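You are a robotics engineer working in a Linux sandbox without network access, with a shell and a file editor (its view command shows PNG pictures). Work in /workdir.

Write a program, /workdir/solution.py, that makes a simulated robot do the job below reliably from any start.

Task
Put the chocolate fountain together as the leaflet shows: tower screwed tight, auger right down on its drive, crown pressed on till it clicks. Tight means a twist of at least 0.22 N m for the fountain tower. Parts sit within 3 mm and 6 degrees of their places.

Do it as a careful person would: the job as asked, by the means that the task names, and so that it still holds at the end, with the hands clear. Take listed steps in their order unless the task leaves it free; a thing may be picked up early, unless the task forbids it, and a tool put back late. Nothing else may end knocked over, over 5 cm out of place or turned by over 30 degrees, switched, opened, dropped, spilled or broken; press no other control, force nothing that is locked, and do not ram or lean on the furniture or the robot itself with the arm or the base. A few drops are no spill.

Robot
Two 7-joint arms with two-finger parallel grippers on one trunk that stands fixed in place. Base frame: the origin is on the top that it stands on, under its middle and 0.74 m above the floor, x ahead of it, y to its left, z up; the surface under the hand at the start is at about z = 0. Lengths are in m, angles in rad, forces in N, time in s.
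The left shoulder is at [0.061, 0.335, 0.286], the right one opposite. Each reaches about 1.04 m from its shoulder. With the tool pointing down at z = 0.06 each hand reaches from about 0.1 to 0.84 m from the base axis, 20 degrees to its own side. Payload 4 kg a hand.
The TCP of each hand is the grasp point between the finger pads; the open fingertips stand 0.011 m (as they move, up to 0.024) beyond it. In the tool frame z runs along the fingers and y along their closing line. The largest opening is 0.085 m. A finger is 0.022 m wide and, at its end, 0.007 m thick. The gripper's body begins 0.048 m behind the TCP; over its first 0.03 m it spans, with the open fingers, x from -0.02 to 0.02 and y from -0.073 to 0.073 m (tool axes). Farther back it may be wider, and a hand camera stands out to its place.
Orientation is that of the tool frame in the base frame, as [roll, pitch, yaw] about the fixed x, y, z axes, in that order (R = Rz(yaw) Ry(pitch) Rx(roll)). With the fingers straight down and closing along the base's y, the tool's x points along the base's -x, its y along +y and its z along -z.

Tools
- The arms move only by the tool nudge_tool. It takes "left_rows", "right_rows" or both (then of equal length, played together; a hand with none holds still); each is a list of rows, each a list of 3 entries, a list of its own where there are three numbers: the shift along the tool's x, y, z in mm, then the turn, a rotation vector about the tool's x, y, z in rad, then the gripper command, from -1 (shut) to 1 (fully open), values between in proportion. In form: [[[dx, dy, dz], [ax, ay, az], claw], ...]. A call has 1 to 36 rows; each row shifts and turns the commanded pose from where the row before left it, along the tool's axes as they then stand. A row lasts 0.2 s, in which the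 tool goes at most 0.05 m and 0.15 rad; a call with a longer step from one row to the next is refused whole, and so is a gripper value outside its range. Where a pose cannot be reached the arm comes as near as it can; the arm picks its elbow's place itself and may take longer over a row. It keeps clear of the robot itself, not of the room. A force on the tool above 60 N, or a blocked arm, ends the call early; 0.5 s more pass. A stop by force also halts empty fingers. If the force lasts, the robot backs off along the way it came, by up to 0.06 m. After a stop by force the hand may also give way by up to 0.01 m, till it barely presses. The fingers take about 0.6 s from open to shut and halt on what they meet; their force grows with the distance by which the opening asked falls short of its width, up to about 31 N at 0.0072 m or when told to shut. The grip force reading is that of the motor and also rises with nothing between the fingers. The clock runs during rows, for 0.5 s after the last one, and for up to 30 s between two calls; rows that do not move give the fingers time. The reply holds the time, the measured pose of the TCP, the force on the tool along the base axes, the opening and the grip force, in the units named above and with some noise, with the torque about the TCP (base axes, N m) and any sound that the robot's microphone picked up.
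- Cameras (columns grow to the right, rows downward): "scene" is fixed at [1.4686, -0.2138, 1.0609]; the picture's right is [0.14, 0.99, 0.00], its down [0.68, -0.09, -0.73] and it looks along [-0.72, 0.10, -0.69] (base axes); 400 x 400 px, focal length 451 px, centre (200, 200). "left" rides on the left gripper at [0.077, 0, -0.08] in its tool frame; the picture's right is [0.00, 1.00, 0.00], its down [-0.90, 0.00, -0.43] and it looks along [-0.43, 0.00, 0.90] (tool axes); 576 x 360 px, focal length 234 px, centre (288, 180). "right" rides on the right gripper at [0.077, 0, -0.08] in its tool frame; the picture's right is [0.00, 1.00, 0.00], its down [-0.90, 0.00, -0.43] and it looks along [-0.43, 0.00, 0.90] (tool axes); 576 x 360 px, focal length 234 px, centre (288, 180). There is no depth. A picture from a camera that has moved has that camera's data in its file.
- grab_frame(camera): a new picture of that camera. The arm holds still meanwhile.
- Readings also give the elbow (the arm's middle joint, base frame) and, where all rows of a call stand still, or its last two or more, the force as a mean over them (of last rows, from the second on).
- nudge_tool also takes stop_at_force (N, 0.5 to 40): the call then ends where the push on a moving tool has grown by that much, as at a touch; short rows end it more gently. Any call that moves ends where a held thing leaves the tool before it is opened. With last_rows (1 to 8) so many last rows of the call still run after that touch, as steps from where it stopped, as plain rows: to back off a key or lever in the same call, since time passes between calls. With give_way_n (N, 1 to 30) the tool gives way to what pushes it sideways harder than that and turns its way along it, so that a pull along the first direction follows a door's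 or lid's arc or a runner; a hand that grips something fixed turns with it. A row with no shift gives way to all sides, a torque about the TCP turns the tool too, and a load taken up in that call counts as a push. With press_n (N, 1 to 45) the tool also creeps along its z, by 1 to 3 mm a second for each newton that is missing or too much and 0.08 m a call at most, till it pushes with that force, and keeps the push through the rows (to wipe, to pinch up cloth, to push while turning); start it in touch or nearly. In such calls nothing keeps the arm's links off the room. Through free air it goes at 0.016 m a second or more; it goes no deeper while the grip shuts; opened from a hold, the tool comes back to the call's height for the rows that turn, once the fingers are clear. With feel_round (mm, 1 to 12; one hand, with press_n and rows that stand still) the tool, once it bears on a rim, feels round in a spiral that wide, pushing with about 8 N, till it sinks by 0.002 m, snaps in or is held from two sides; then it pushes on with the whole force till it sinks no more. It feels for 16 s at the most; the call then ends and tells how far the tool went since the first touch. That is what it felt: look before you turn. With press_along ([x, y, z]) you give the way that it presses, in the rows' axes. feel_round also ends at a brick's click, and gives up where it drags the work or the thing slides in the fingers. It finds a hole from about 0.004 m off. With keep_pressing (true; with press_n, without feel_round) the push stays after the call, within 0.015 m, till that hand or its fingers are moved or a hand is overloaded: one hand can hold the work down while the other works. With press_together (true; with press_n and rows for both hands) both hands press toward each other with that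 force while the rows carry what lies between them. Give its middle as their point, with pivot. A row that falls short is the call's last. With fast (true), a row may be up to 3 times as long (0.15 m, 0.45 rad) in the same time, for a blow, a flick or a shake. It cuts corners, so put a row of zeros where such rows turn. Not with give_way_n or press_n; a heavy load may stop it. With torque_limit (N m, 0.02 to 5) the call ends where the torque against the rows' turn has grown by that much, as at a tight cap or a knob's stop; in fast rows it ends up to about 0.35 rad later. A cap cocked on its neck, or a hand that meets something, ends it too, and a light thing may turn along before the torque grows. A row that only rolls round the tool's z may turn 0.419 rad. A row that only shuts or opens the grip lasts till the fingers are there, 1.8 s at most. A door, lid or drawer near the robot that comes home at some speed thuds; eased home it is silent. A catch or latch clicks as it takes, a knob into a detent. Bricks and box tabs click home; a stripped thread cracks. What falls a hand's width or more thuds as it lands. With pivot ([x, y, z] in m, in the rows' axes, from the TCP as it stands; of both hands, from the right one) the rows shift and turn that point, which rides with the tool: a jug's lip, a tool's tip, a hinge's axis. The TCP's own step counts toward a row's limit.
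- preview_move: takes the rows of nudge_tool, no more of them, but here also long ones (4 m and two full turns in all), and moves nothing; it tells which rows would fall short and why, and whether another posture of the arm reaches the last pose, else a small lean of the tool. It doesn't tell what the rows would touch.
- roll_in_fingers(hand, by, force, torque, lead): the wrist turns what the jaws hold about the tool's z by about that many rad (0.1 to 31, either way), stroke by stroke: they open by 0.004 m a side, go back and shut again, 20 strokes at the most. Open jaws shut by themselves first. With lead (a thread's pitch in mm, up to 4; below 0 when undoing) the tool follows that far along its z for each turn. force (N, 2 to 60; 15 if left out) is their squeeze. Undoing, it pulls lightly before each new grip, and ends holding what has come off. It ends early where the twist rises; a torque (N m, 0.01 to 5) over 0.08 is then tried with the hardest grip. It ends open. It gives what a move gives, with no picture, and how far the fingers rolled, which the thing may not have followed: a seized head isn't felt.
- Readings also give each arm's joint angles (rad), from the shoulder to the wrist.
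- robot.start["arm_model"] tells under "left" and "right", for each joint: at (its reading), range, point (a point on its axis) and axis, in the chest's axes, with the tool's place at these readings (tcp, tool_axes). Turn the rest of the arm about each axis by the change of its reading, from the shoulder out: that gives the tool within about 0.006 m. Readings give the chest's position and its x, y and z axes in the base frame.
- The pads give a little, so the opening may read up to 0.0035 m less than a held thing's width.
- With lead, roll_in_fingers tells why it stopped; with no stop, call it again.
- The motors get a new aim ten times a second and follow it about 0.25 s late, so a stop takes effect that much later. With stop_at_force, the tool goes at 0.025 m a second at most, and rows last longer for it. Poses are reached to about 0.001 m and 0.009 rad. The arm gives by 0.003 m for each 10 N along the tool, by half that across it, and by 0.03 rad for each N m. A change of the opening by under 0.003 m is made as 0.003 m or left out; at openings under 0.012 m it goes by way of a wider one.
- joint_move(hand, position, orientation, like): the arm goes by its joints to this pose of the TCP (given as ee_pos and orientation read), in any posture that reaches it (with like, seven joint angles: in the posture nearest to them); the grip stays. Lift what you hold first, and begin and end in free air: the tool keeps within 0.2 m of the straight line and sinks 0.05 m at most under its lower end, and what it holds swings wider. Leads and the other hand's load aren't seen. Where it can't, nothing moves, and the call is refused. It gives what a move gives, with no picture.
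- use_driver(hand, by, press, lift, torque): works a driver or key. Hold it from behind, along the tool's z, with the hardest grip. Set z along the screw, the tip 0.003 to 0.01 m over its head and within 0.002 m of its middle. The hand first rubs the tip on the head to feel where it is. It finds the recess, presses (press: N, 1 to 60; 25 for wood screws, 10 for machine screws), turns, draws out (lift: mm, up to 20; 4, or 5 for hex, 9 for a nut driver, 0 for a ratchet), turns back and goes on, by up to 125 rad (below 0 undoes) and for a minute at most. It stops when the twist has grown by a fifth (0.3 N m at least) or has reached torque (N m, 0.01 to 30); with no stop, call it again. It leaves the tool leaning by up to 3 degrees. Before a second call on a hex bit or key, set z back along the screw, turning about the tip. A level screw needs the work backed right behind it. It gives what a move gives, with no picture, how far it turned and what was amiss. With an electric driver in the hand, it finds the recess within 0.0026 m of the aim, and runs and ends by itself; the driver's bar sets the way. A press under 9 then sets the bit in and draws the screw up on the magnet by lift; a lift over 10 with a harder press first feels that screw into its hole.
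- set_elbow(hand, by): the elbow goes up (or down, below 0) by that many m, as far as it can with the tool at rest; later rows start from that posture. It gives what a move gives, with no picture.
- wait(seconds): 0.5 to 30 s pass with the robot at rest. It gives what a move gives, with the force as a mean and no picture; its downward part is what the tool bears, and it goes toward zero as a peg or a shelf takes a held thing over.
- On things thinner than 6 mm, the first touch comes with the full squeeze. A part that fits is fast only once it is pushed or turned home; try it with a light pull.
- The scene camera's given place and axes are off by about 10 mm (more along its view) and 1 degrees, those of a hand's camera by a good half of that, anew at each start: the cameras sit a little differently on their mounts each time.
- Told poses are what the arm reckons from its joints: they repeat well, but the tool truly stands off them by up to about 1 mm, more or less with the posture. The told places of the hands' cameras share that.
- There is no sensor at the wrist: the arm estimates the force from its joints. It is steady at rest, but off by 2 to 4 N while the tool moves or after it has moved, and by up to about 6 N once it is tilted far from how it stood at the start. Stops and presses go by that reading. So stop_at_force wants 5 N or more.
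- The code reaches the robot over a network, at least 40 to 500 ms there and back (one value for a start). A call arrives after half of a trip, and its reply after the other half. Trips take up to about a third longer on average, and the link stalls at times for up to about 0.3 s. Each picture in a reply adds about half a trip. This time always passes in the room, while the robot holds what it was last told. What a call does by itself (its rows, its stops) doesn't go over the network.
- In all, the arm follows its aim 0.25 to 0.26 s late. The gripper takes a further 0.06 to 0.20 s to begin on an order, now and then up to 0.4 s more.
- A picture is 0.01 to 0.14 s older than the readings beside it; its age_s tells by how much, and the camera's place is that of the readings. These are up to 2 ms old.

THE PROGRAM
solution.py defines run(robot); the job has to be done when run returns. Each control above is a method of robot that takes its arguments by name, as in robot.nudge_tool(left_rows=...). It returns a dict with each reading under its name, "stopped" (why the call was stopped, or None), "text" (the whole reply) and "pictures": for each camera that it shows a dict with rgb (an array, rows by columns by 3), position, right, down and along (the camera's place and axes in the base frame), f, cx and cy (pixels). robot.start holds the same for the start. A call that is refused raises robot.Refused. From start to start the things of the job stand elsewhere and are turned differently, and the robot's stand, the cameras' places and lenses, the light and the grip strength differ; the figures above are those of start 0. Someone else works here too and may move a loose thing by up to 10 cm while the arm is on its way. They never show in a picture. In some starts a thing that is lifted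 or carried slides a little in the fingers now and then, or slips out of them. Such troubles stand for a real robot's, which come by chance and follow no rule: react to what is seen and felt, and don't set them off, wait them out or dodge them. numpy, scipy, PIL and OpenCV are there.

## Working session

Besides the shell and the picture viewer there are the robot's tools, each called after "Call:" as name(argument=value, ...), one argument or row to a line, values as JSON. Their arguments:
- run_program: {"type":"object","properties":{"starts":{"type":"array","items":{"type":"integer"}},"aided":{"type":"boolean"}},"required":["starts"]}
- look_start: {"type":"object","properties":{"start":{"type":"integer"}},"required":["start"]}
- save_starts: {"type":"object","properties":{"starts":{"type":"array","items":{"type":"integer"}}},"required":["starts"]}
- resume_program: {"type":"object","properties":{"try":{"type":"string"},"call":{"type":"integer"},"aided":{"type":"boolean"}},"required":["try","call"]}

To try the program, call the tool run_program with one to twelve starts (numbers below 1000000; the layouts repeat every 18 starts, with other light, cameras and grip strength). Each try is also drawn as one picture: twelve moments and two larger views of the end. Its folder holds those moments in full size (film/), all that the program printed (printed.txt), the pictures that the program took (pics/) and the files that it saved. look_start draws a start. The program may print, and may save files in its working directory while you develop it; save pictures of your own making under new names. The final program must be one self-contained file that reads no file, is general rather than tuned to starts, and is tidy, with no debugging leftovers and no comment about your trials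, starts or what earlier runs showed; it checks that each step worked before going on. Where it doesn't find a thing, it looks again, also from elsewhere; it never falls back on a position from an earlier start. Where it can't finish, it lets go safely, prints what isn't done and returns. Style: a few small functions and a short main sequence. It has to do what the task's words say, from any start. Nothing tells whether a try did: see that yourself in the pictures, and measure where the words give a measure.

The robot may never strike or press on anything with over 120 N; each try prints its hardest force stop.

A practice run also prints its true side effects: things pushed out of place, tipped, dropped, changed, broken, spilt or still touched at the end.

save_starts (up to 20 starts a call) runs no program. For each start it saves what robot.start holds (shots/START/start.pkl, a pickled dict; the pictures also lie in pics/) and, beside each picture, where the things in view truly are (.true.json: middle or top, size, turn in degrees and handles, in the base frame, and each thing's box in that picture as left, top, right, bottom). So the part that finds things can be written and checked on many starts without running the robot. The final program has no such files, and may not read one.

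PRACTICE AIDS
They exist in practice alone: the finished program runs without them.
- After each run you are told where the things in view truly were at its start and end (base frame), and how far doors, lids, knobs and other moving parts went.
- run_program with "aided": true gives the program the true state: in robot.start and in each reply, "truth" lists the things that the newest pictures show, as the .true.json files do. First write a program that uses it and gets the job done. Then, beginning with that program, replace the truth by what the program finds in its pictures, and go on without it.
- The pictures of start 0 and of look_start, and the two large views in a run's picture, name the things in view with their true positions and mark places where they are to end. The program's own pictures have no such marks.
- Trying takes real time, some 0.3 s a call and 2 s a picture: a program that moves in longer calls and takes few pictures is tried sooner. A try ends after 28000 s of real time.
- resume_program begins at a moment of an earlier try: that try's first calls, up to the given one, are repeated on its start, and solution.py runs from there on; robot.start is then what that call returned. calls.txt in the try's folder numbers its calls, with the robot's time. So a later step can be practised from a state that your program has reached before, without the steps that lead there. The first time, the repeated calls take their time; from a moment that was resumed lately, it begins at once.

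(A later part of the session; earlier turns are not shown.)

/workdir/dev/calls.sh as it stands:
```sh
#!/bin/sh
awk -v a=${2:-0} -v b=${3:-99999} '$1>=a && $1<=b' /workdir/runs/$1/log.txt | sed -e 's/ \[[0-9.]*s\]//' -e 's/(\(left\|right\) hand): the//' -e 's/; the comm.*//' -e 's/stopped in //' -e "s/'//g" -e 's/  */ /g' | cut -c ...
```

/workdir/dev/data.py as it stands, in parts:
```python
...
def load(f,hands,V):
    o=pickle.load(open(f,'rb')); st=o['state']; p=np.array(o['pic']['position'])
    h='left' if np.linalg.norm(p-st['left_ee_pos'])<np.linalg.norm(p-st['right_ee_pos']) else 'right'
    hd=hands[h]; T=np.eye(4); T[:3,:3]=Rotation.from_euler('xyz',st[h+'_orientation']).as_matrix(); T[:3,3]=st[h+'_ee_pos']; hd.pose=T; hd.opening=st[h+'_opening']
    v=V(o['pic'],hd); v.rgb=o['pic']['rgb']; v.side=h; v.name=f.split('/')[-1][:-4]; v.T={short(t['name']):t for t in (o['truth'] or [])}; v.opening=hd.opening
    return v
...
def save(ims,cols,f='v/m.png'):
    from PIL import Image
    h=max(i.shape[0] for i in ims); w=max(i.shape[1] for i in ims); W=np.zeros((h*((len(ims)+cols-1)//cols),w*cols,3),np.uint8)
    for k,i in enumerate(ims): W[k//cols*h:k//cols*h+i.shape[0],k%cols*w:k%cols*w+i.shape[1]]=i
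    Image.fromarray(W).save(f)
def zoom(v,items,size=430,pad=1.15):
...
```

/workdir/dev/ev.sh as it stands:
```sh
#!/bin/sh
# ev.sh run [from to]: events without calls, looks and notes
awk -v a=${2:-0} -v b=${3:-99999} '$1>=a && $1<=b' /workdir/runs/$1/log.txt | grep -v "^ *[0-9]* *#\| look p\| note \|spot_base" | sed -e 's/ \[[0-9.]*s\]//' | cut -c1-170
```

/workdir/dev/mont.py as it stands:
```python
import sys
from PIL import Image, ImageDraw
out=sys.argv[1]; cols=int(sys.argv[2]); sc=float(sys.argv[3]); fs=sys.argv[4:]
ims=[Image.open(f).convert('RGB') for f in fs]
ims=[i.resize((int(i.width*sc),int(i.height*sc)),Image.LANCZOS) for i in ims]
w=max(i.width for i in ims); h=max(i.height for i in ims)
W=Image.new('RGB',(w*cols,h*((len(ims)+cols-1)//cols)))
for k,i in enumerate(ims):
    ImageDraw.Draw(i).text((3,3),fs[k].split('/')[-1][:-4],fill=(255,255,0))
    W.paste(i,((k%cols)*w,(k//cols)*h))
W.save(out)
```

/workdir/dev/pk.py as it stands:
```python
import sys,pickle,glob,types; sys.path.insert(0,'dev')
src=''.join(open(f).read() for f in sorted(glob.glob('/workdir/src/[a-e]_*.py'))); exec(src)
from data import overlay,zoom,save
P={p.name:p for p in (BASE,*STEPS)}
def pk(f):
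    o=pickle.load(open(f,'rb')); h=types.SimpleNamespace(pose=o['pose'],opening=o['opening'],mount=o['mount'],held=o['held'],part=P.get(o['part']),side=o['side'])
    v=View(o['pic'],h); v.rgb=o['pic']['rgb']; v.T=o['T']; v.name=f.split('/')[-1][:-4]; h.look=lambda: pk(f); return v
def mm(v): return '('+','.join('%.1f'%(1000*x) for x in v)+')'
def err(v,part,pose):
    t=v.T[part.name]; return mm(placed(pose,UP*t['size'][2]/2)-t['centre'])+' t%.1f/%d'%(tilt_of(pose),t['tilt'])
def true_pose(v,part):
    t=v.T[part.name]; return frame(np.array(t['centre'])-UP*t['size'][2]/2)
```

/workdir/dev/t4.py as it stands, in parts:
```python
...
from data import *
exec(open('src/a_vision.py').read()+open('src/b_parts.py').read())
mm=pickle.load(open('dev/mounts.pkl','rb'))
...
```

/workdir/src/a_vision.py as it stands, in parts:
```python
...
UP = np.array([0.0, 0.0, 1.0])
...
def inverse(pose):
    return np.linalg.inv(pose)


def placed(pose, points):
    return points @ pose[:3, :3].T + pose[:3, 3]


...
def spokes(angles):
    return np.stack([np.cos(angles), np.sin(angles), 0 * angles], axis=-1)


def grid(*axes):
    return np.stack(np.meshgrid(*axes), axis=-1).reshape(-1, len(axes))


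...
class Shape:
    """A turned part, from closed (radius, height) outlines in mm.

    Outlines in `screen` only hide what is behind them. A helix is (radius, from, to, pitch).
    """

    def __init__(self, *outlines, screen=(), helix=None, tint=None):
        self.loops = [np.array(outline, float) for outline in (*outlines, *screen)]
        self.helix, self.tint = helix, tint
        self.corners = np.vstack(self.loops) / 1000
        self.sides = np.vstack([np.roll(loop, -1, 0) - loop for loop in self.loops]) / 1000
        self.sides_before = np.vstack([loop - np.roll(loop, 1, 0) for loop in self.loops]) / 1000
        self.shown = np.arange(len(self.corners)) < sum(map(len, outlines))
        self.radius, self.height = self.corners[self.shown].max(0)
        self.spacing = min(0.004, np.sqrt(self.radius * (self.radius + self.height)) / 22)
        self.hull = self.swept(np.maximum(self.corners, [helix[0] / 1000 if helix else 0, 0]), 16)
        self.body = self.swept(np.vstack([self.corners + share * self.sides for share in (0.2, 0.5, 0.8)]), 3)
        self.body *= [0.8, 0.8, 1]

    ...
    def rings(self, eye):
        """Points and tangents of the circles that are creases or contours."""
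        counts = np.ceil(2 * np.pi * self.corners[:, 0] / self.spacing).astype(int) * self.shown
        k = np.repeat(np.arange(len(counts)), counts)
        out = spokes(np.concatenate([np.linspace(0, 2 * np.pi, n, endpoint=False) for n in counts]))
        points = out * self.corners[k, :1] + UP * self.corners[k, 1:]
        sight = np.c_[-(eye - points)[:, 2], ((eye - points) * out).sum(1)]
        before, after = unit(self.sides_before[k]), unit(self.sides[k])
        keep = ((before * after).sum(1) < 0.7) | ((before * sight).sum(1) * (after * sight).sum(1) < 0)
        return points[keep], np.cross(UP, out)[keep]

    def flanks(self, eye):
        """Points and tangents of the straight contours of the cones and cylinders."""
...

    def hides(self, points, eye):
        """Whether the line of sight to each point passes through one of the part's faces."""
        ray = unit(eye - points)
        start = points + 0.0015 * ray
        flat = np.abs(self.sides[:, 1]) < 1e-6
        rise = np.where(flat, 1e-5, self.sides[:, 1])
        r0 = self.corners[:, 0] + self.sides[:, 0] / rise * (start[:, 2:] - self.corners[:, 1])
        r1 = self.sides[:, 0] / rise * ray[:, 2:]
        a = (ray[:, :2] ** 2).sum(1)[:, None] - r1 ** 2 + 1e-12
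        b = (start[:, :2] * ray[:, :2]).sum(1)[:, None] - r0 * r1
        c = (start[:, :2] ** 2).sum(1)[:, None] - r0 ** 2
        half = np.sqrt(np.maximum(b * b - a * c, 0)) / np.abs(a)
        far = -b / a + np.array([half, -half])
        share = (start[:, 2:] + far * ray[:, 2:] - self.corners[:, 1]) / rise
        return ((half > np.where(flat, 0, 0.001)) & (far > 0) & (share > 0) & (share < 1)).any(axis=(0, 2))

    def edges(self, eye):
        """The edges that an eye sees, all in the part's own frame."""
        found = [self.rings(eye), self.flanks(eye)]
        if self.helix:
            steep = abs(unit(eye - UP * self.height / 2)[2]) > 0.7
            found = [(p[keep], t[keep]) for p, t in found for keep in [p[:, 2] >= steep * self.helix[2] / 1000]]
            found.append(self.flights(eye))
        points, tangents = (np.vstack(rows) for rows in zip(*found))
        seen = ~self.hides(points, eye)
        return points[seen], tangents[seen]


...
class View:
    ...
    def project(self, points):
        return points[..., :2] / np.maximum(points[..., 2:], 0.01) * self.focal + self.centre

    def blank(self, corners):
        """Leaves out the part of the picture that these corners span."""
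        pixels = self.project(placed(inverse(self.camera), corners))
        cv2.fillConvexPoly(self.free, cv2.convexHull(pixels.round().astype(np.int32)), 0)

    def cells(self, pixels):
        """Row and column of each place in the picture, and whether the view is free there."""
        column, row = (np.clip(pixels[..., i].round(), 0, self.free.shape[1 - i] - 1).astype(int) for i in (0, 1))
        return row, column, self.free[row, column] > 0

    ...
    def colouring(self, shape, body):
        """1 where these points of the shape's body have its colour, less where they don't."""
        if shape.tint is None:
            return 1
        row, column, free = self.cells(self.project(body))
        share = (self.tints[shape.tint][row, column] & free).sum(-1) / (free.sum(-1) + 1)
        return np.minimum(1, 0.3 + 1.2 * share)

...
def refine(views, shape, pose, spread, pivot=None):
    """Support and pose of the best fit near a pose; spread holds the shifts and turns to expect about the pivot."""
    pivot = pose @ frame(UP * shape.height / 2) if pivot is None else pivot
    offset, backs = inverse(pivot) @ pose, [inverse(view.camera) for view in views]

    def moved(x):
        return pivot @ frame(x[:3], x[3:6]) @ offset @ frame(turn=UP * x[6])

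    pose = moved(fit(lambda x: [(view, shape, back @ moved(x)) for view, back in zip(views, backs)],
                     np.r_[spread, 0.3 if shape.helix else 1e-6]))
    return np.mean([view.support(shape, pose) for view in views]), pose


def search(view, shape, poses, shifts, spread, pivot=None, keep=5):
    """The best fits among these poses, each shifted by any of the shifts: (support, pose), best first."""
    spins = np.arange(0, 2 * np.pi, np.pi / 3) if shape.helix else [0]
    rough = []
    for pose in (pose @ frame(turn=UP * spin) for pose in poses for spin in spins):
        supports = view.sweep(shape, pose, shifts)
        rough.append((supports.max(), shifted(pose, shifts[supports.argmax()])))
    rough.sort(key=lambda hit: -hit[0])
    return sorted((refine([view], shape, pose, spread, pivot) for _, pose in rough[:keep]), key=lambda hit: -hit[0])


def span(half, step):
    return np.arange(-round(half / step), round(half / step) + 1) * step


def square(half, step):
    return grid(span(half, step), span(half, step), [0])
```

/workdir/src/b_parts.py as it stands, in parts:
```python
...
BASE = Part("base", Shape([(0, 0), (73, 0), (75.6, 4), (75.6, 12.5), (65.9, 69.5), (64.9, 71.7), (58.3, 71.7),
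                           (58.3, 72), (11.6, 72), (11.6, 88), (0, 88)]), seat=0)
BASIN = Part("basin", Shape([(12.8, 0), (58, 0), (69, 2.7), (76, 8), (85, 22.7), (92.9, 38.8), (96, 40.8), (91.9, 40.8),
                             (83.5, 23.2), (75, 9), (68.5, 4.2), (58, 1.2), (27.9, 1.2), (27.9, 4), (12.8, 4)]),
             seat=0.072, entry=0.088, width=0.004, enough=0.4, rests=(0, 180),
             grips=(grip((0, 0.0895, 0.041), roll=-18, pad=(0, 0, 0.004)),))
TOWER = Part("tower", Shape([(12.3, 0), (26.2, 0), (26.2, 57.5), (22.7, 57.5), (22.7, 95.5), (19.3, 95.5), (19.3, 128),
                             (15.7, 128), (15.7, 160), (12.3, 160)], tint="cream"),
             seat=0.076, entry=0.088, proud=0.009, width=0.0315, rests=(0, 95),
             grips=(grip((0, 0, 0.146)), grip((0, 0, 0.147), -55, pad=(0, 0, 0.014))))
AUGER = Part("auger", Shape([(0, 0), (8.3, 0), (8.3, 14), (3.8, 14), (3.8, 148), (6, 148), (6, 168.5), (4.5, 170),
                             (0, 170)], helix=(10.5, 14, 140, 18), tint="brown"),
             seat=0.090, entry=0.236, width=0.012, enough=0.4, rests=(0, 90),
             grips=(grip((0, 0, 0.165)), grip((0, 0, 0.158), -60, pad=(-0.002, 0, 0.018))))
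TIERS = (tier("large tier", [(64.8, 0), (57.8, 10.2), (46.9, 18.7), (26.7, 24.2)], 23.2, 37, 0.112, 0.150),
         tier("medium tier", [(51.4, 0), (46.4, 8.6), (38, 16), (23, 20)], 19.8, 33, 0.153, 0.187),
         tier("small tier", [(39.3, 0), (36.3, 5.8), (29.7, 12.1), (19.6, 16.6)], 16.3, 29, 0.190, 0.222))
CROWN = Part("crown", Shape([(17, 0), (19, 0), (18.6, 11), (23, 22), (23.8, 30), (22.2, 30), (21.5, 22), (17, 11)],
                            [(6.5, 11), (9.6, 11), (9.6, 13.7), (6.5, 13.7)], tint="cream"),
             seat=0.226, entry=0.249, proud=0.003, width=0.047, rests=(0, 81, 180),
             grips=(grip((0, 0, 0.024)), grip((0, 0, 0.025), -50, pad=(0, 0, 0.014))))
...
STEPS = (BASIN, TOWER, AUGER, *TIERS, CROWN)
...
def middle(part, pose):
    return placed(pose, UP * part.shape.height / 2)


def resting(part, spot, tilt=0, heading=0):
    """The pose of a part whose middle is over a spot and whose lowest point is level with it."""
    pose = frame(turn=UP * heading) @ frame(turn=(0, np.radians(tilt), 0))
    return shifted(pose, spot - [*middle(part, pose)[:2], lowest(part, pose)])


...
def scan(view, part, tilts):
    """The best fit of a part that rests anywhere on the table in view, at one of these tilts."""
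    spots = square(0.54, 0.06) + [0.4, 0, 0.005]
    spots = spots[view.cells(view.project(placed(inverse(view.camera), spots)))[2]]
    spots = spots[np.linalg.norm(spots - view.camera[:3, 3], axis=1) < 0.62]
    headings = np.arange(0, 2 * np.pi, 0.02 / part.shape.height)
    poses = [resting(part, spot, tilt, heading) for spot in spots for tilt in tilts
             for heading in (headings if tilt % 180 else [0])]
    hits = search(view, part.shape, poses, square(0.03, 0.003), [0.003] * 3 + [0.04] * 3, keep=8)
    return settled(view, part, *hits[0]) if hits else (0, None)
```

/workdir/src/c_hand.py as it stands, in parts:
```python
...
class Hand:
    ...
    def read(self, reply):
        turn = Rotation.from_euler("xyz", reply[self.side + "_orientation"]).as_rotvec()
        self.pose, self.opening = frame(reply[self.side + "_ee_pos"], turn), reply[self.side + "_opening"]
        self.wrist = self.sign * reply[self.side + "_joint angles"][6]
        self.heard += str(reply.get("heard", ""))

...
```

View /workdir/v/m.png

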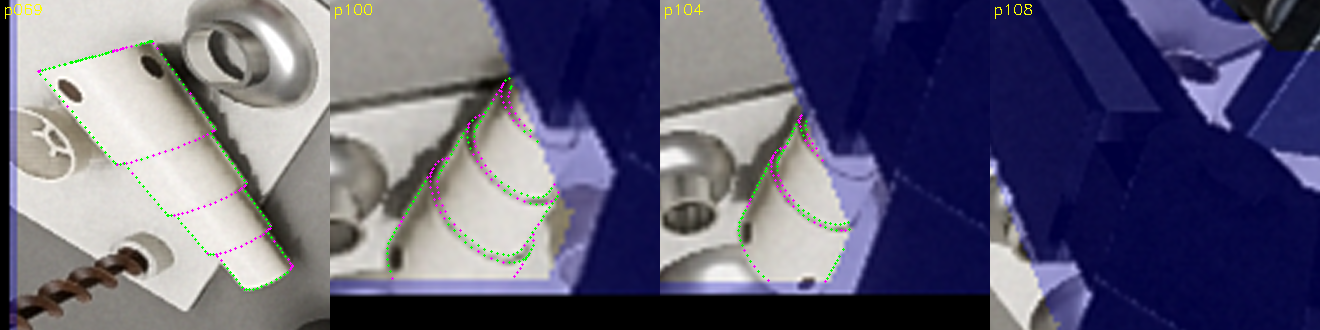

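```bash
cd /workdir && dev/calls.sh 015_start4 106 180 200 | grep -v note | awk 'NR<9 || NR>30' | head -50; python dev/mont.py v/m.png 2 1.2 runs/015_start4/p069.png runs/015_start4/p100.png runs/015_start20/p260.png runs/015_start4/p064.png
```

```text
 106 #62 r 1 (377.8,-25.5,115.7) op34.0 q7=0.3 el0.61 rel[-4, 81, 50] t0 z72 
 106 #63 r 2 (361.0,-11.6,183.0) op34.0 q7=0.2 el0.63 
 106 look p064
 106 inspect basin (446.9,-87.9,71.8) t0.2 ERR(-0.0,-0.8,-0.7) tt0 sup0.65,0.35
 106 install basin DONE [0.072, 0.113]
 106 #65 preview r right hand would fall short: row 1, 2, 3 (row 1: joint 6 at its end (1 is at the shoulder); short by 0.062 m and 0.0 rad; another posture of the arm r
 111 #67 r 14 (226.6,-335.9,320.2) op34.0 q7=-0.9 el0.61 
 112 #68 r 1 (226.6,-336.2,320.1) op85.3 q7=-0.9 el0.62 
 138 #91 r 9 (380.4,-459.8,420.4) op85.3 q7=-0.7 el0.64 
 138 #92 preview l left hand would fall short: row 1, 2, 3 (row 1: joint 6 at its end (1 is at the shoulder); short by 0.156 m and 0.0 rad; another posture of the arm re
 138 #93 preview l left hand would fall short: row 1, 2, 3 (row 1: joint 6 at its end (1 is at the shoulder); short by 0.156 m and 0.0 rad; no clear posture reaches the 
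 138 #94 preview l left hand would fall short: row 1, 2, 3 (row 1: joint 6 at its end (1 is at the shoulder); short by 0.156 m and 0.0 rad; another posture of the arm re
 138 #95 preview l left hand would fall short: row 1, 2, 3 (row 1: joint 6 at its end (1 is at the shoulder); short by 0.156 m and 0.0 rad; another posture of the arm re
 138 #96 preview l left hand would fall short: row 1, 2, 3 (row 1: joint 6 at its end (1 is at the shoulder); short by 0.156 m and 0.0 rad; no clear posture reaches the 
 144 #98 r 22 (-166.5,-459.2,318.1) op85.3 q7=-1.0 el0.60 
 145 #99 r 1 (-166.5,-459.1,318.1) op85.3 q7=-1.0 el0.60 
 145 look p100
 159 #102 r 1 (-161.2,-441.9,319.7) op85.3 q7=-1.0 el0.60 
 160 #103 r 1 (-161.3,-441.7,319.9) op85.3 q7=-1.0 el0.60 
 160 look p104
 174 #106 r 4 (-160.9,-376.0,320.0) op85.3 q7=-1.1 el0.59 
 175 #107 r 1 (-161.0,-376.3,320.0) op85.3 q7=-1.1 el0.59 
 175 look p108
 175 #109 preview r right hand would fall short: row 1, 2, 3 (row 1: joint 6 at its end (1 is at the shoulder); short by 0.054 m and 0.0 rad; another posture of the arm r
```

View /workdir/v/m.png

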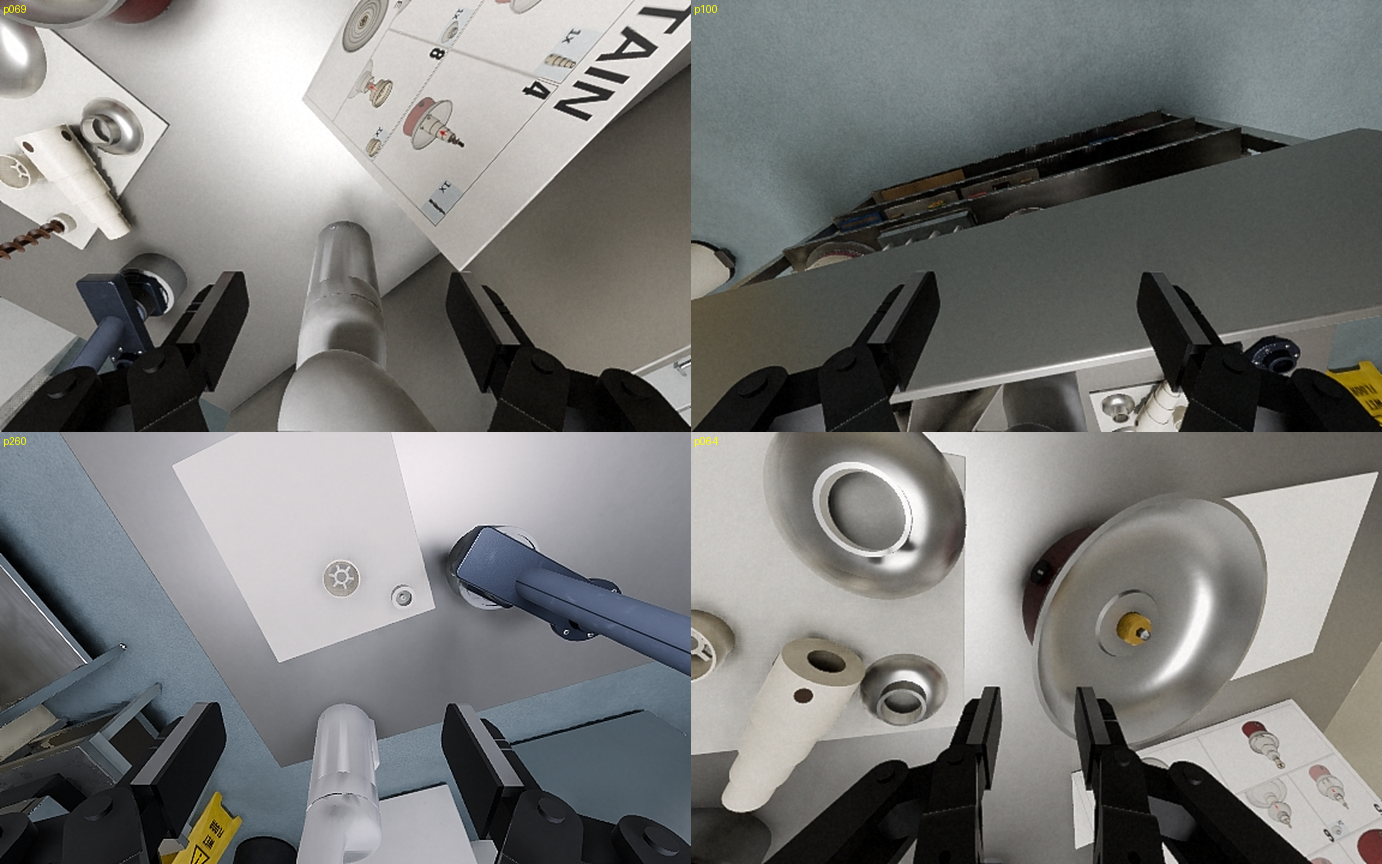

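```bash
cd /workdir
python - <<'E'
def sub(p,a,b):
    s=open(p).read(); assert s.count(a)==1,(p,a,s.count(a)); open(p,'w').write(s.replace(a,b))
p='src/a_vision.py'
sub(p,'''    Outlines in `screen` only hide what is behind them. A helix is (radius, from, to, pitch).
    """

    def __init__(self, *outlines, screen=(), helix=None, tint=None):
        self.loops = [np.array(outline, float) for outline in (*outlines, *screen)]
        self.helix, self.tint = helix, tint
''','''    A helix is (radius, from, to, pitch); ribs are (number, inner radius, outer radius, width, height).
    """

    def __init__(self, *outlines, helix=None, ribs=None, tint=None):
        self.loops = [np.array(outline, float) for outline in outlines]
        self.helix, self.ribs, self.tint = helix, ribs, tint
        self.period = 2 * np.pi if helix else 2 * np.pi / ribs[0] if ribs else 0
''')
sub(p,'''        self.shown = np.arange(len(self.corners)) < sum(map(len, outlines))
        self.radius, self.height = self.corners[self.shown].max(0)
''','''        self.radius, self.height = self.corners.max(0)
''')
sub(p,".astype(int) * self.shown\n        k = np.repeat",".astype(int)\n        k = np.repeat")
sub(p,".astype(int) * self.shown\n",".astype(int)\n")
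sub(p,'''    def hides(self''','''    def rib_edges(self):
        """Points and tangents of both edges of each rib."""
        inner, outer, width, height = np.array(self.ribs[1:]) / 1000
        angle, side, r = grid(np.arange(self.ribs[0]) * self.period, [-0.5, 0.5], np.linspace(inner, outer, 7)).T
        out = spokes(angle)
        return out * r[:, None] + np.cross(UP, out) * width * side[:, None] + UP * height, out

    def hides(self''')
sub(p,'''        found = [self.rings(eye), self.flanks(eye)]
''','''        found = [self.rings(eye), self.flanks(eye)] + ([self.rib_edges()] if self.ribs else [])
''')
sub(p,"0.3 if shape.helix else 1e-6","shape.period / 20 + 1e-6")
sub(p,"spins = np.arange(0, 2 * np.pi, np.pi / 3) if shape.helix else [0]","spins = np.unique(np.arange(6) * shape.period / 6)")
sub('src/b_parts.py','''[(6.5, 11), (9.6, 11), (9.6, 13.7), (6.5, 13.7)], tint="cream"),''','''[(6.5, 13.6), (9.6, 13.6), (9.6, 13.7), (6.5, 13.7)], ribs=(6, 10.5, 16.5, 2.7, 13.7),
                            tint="cream"),''')
E
cat > dev/t6.py <<'E'
exec(open('dev/pk.py').read())
ims=[]
for f in ['015_start20/p255','015_start20/p260','015_start32/p209','015_start32/p223','015_start32/p217','014_start0/p441']:
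    v=pk('runs/%s.pkl'%f); p=true_pose(v,CROWN); s,p=search(v,CROWN.shape,[p],square(.002,.001),[.001,.001,1e-5,1e-4,1e-4,1e-4])[0]; print(f,'%.2f'%s,err(v,CROWN,p),v.colouring(CROWN.shape,placed(inverse(v.camera)@p,CROWN.shape.body)))
    ims.append(zoom(v,[(CROWN.shape,p)],400,1.15))
save(ims,3)
E
python dev/t6.py
```

```text
015_start20/p255 0.41 (0.1,0.0,-0.0) t0.0/0 0.7954128440366972
015_start20/p260 0.32 (-0.2,-0.5,-0.0) t0.0/0 0.5642201834862386
015_start32/p209 0.45 (-0.2,0.3,0.0) t0.0/0 0.7513761467889908
015_start32/p223 0.43 (0.7,0.7,0.0) t0.0/0 0.8944954128440368
015_start32/p217 0.51 (1.0,0.9,0.0) t0.0/0 0.8614678899082568
014_start0/p441 0.58 (-0.1,1.0,-0.0) t0.0/0 1.0
```

View /workdir/v/m.png

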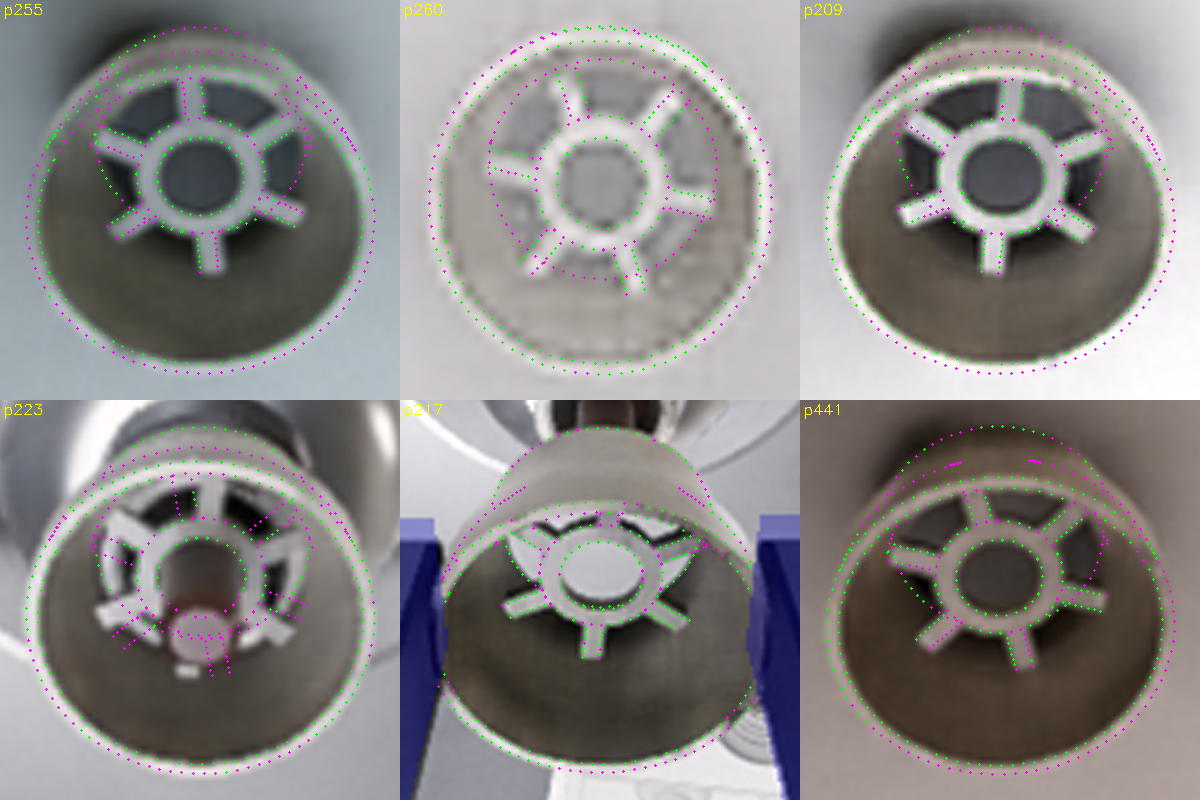

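```bash
cd /workdir && python - <<'E'
def sub(p,a,b):
    s=open(p).read(); assert s.count(a)==1,(p,a,s.count(a)); open(p,'w').write(s.replace(a,b))
p='src/a_vision.py'
sub(p,"def search(view, shape, poses, shifts, spread, pivot=None, keep=5):","def search(view, shape, poses, shifts, spread, pivot=None, keep=6, spins=6):")
sub(p,"spins = np.unique(np.arange(6) * shape.period / 6)","spins = np.unique(np.arange(spins) * shape.period / spins)")
sub(p,"np.minimum(1, 0.3 + 1.2 * share)","np.minimum(1, 0.4 + 2 * share)")
p='src/b_parts.py'
sub(p,'''    spots = square(0.54, 0.06) + [0.4, 0, 0.005]
''','''    spots = grid(np.arange(0.03, 0.8, 0.06), span(0.42, 0.06), [0.005])
''')
sub(p,"[0.003] * 3 + [0.04] * 3, keep=8)","[0.003] * 3 + [0.04] * 3, keep=10, spins=2)")
E
cat > dev/t8.py <<'E'
exec(open('dev/pk.py').read())
import time
half=int(sys.argv[1]); out=[]
fs=[f for f in sorted(glob.glob('runs/01[45]*/p*.pkl'))]
sel=[]
for f in fs:
    o=pickle.load(open(f,'rb'))
    if o['pose'][2,3]>0.3 and o['opening']>0.08 and not o['part'] and np.abs(o['mount']-np.eye(4)).max()>0 and o['pose'][0,3]>0.1: sel.append(f)
seen=set(); s2=[]
for f in sel:
    o=pickle.load(open(f,'rb')); k=(f.split('/')[1],tuple(np.round(o['pose'][:2,3],2)))
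    if k not in seen: seen.add(k); s2.append(f)
print(len(s2),flush=True)
_search=search
for f in s2[half::2]:
    v=pk(f)
    for part in (BASIN,*TIERS,TOWER,AUGER,CROWN):
        t=v.T.get(part.name)
        if t is None: continue
        if t['foot_top_z'][0]>0.05:
            v.blank(placed(true_pose(v,part),part.shape.hull))
    v.blank(placed(true_pose(v,BASE),BASE.shape.hull))
    for part in (BASIN,*TIERS,TOWER,AUGER,CROWN):
        t=v.T.get(part.name)
        for tilts in ([0],part.rests[1:]):
            if tilts!=[0] and part in (BASIN,*TIERS[:2]): continue
            t0=time.time(); s,p=scan(v,part,tilts)
            if p is None: continue
            true=t is not None and np.linalg.norm(placed(p,UP*t['size'][2]/2)-t['centre'])<0.015
            col=v.colouring(part.shape,placed(inverse(v.camera)@p,part.shape.body))
            vis=-1
            if t is not None and t['foot_top_z'][0]<0.05: vis=v.cells(v.project(placed(inverse(v.camera)@true_pose(v,part),part.shape.hull)))[2].mean()
            print(f[9:-4],part.name.split()[0],'up' if tilts==[0] else 'ly',int(true),'%.2f %.2f %.2f %.0f'%(s,col,vis,time.time()-t0),mm(middle(part,p)),flush=True)
            if true and tilts==[0] and s>part.enough: v.blank(placed(p,part.shape.hull))
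E
(OMP_NUM_THREADS=1 timeout 570 python dev/t8.py 0 > v/t8_0.txt 2>&1 &) ; OMP_NUM_THREADS=1 timeout 570 python dev/t8.py 1 > v/t8_1.txt 2>&1; sleep 3; head -1 v/t8_0.txt; cat > dev/t8r.py <<'E'
import collections
R=[l.split() for f in ('v/t8_0.txt','v/t8_1.txt') for l in open(f) if len(l.split())==9]
print(len({r[0] for r in R}),'pictures')
for n in ('basin','large','medium','small','tower','auger','crown'):
  for k in ('up','ly'):
    r=[x for x in R if x[1]==n and x[2]==k]
    if not r: continue
    print(n,k,'t',max(float(x[7]) for x in r),'TRUE',sorted(x[4] for x in r if x[3]=='1')[:9],'FALSE',sorted((x[4] for x in r if x[3]=='0'),reverse=True)[:6],'MISSED',[x[0]+':'+x[6] for x in r if x[3]=='0' and float(x[6])>.8 and (k=='up')!=('start4/' in x[0] and n=='tower')][:4])
E
python dev/t8r.py
```

```text
8
8 pictures
basin up t 1.0 TRUE [] FALSE ['0.26', '0.24', '0.21', '0.19', '0.18', '0.17'] MISSED []
large up t 0.0 TRUE ['0.76', '0.76', '0.79', '0.83'] FALSE ['0.24', '0.24', '0.22', '0.21'] MISSED []
medium up t 0.0 TRUE ['0.55', '0.64', '0.75'] FALSE ['0.36', '0.33', '0.31', '0.28', '0.27'] MISSED []
small up t 0.0 TRUE ['0.57', '0.58', '0.59', '0.60', '0.70', '0.77'] FALSE ['0.31', '0.29'] MISSED []
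small ly t 0.0 TRUE [] FALSE ['0.46', '0.43', '0.39', '0.38', '0.37', '0.35'] MISSED []
tower up t 1.0 TRUE ['0.77'] FALSE ['0.27', '0.21', '0.20', '0.20', '0.19', '0.16'] MISSED []
tower ly t 19.0 TRUE ['0.55'] FALSE ['0.52', '0.42', '0.32', '0.31', '0.30', '0.28'] MISSED []
auger up t 1.0 TRUE ['0.47', '0.48', '0.50', '0.53'] FALSE ['0.25', '0.17', '0.17', '0.14'] MISSED []
auger ly t 40.0 TRUE [] FALSE ['0.28', '0.27', '0.22', '0.22', '0.22', '0.22'] MISSED []
crown up t 1.0 TRUE ['0.39', '0.47', '0.47', '0.54', '0.54', '0.59', '0.60', '0.61'] FALSE [] MISSED []
crown ly t 9.0 TRUE ['0.31', '0.33', '0.35'] FALSE ['0.67', '0.66', '0.54', '0.47', '0.46'] MISSED []
```

```bash
cd /workdir && cat v/t8_0.txt v/t8_1.txt | awk '$3=="ly" && $5>0.4'; cat > dev/t9.py <<'E'
exec(open('dev/pk.py').read())
ims=[]
for l in open('v/t8_0.txt').readlines()+open('v/t8_1.txt').readlines():
    r=l.split()
    if len(r)==9 and r[2]=='ly' and float(r[4])>0.45 and r[1]!='auger':
        v=pk('runs/015_'+r[0]+'.pkl' if not r[0].startswith('start0') else 'runs/014_'+r[0]+'.pkl'); part=[p for p in STEPS if p.name.startswith(r[1])][0]
        c=np.array(eval(r[8]))/1000
        s,p=search(v,part.shape,[resting(part,np.r_[c[:2],z],t,h) for t in part.rests[1:] for h in np.arange(0,6.28,.1) for z in (0,.008)],square(.003,.001),[.003]*3+[.04]*3,spins=2)[0]
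        v.name+=' %s %.2f'%(r[1],s); ims.append(zoom(v,[(part.shape,p)],300,2))
save(ims,4)
E
python dev/t9.py
```

```text
start0/p348 tower ly 0 0.52 1.00 -1.00 15 (595.1,363.3,30.2)
start0/p348 crown ly 0 0.66 1.00 0.02 7 (58.0,412.7,25.9)
start28/p130 small ly 0 0.46 1.00 0.07 0 (388.0,-265.3,22.5)
start28/p130 crown ly 0 0.47 1.00 0.02 9 (179.0,-343.0,27.5)
start4/p069 tower ly 1 0.55 0.95 0.99 11 (178.9,29.1,32.1)
start4/p069 crown ly 0 0.46 1.00 0.03 6 (43.5,1.5,29.6)
start33/p075 small ly 0 0.43 1.00 0.05 0 (393.5,-314.9,22.5)
start33/p075 crown ly 0 0.54 1.00 0.01 9 (412.1,-321.5,29.6)
start5/p166 tower ly 0 0.42 1.00 -1.00 16 (584.8,333.8,32.1)
start5/p166 crown ly 0 0.67 1.00 0.01 8 (49.0,447.5,27.3)
```

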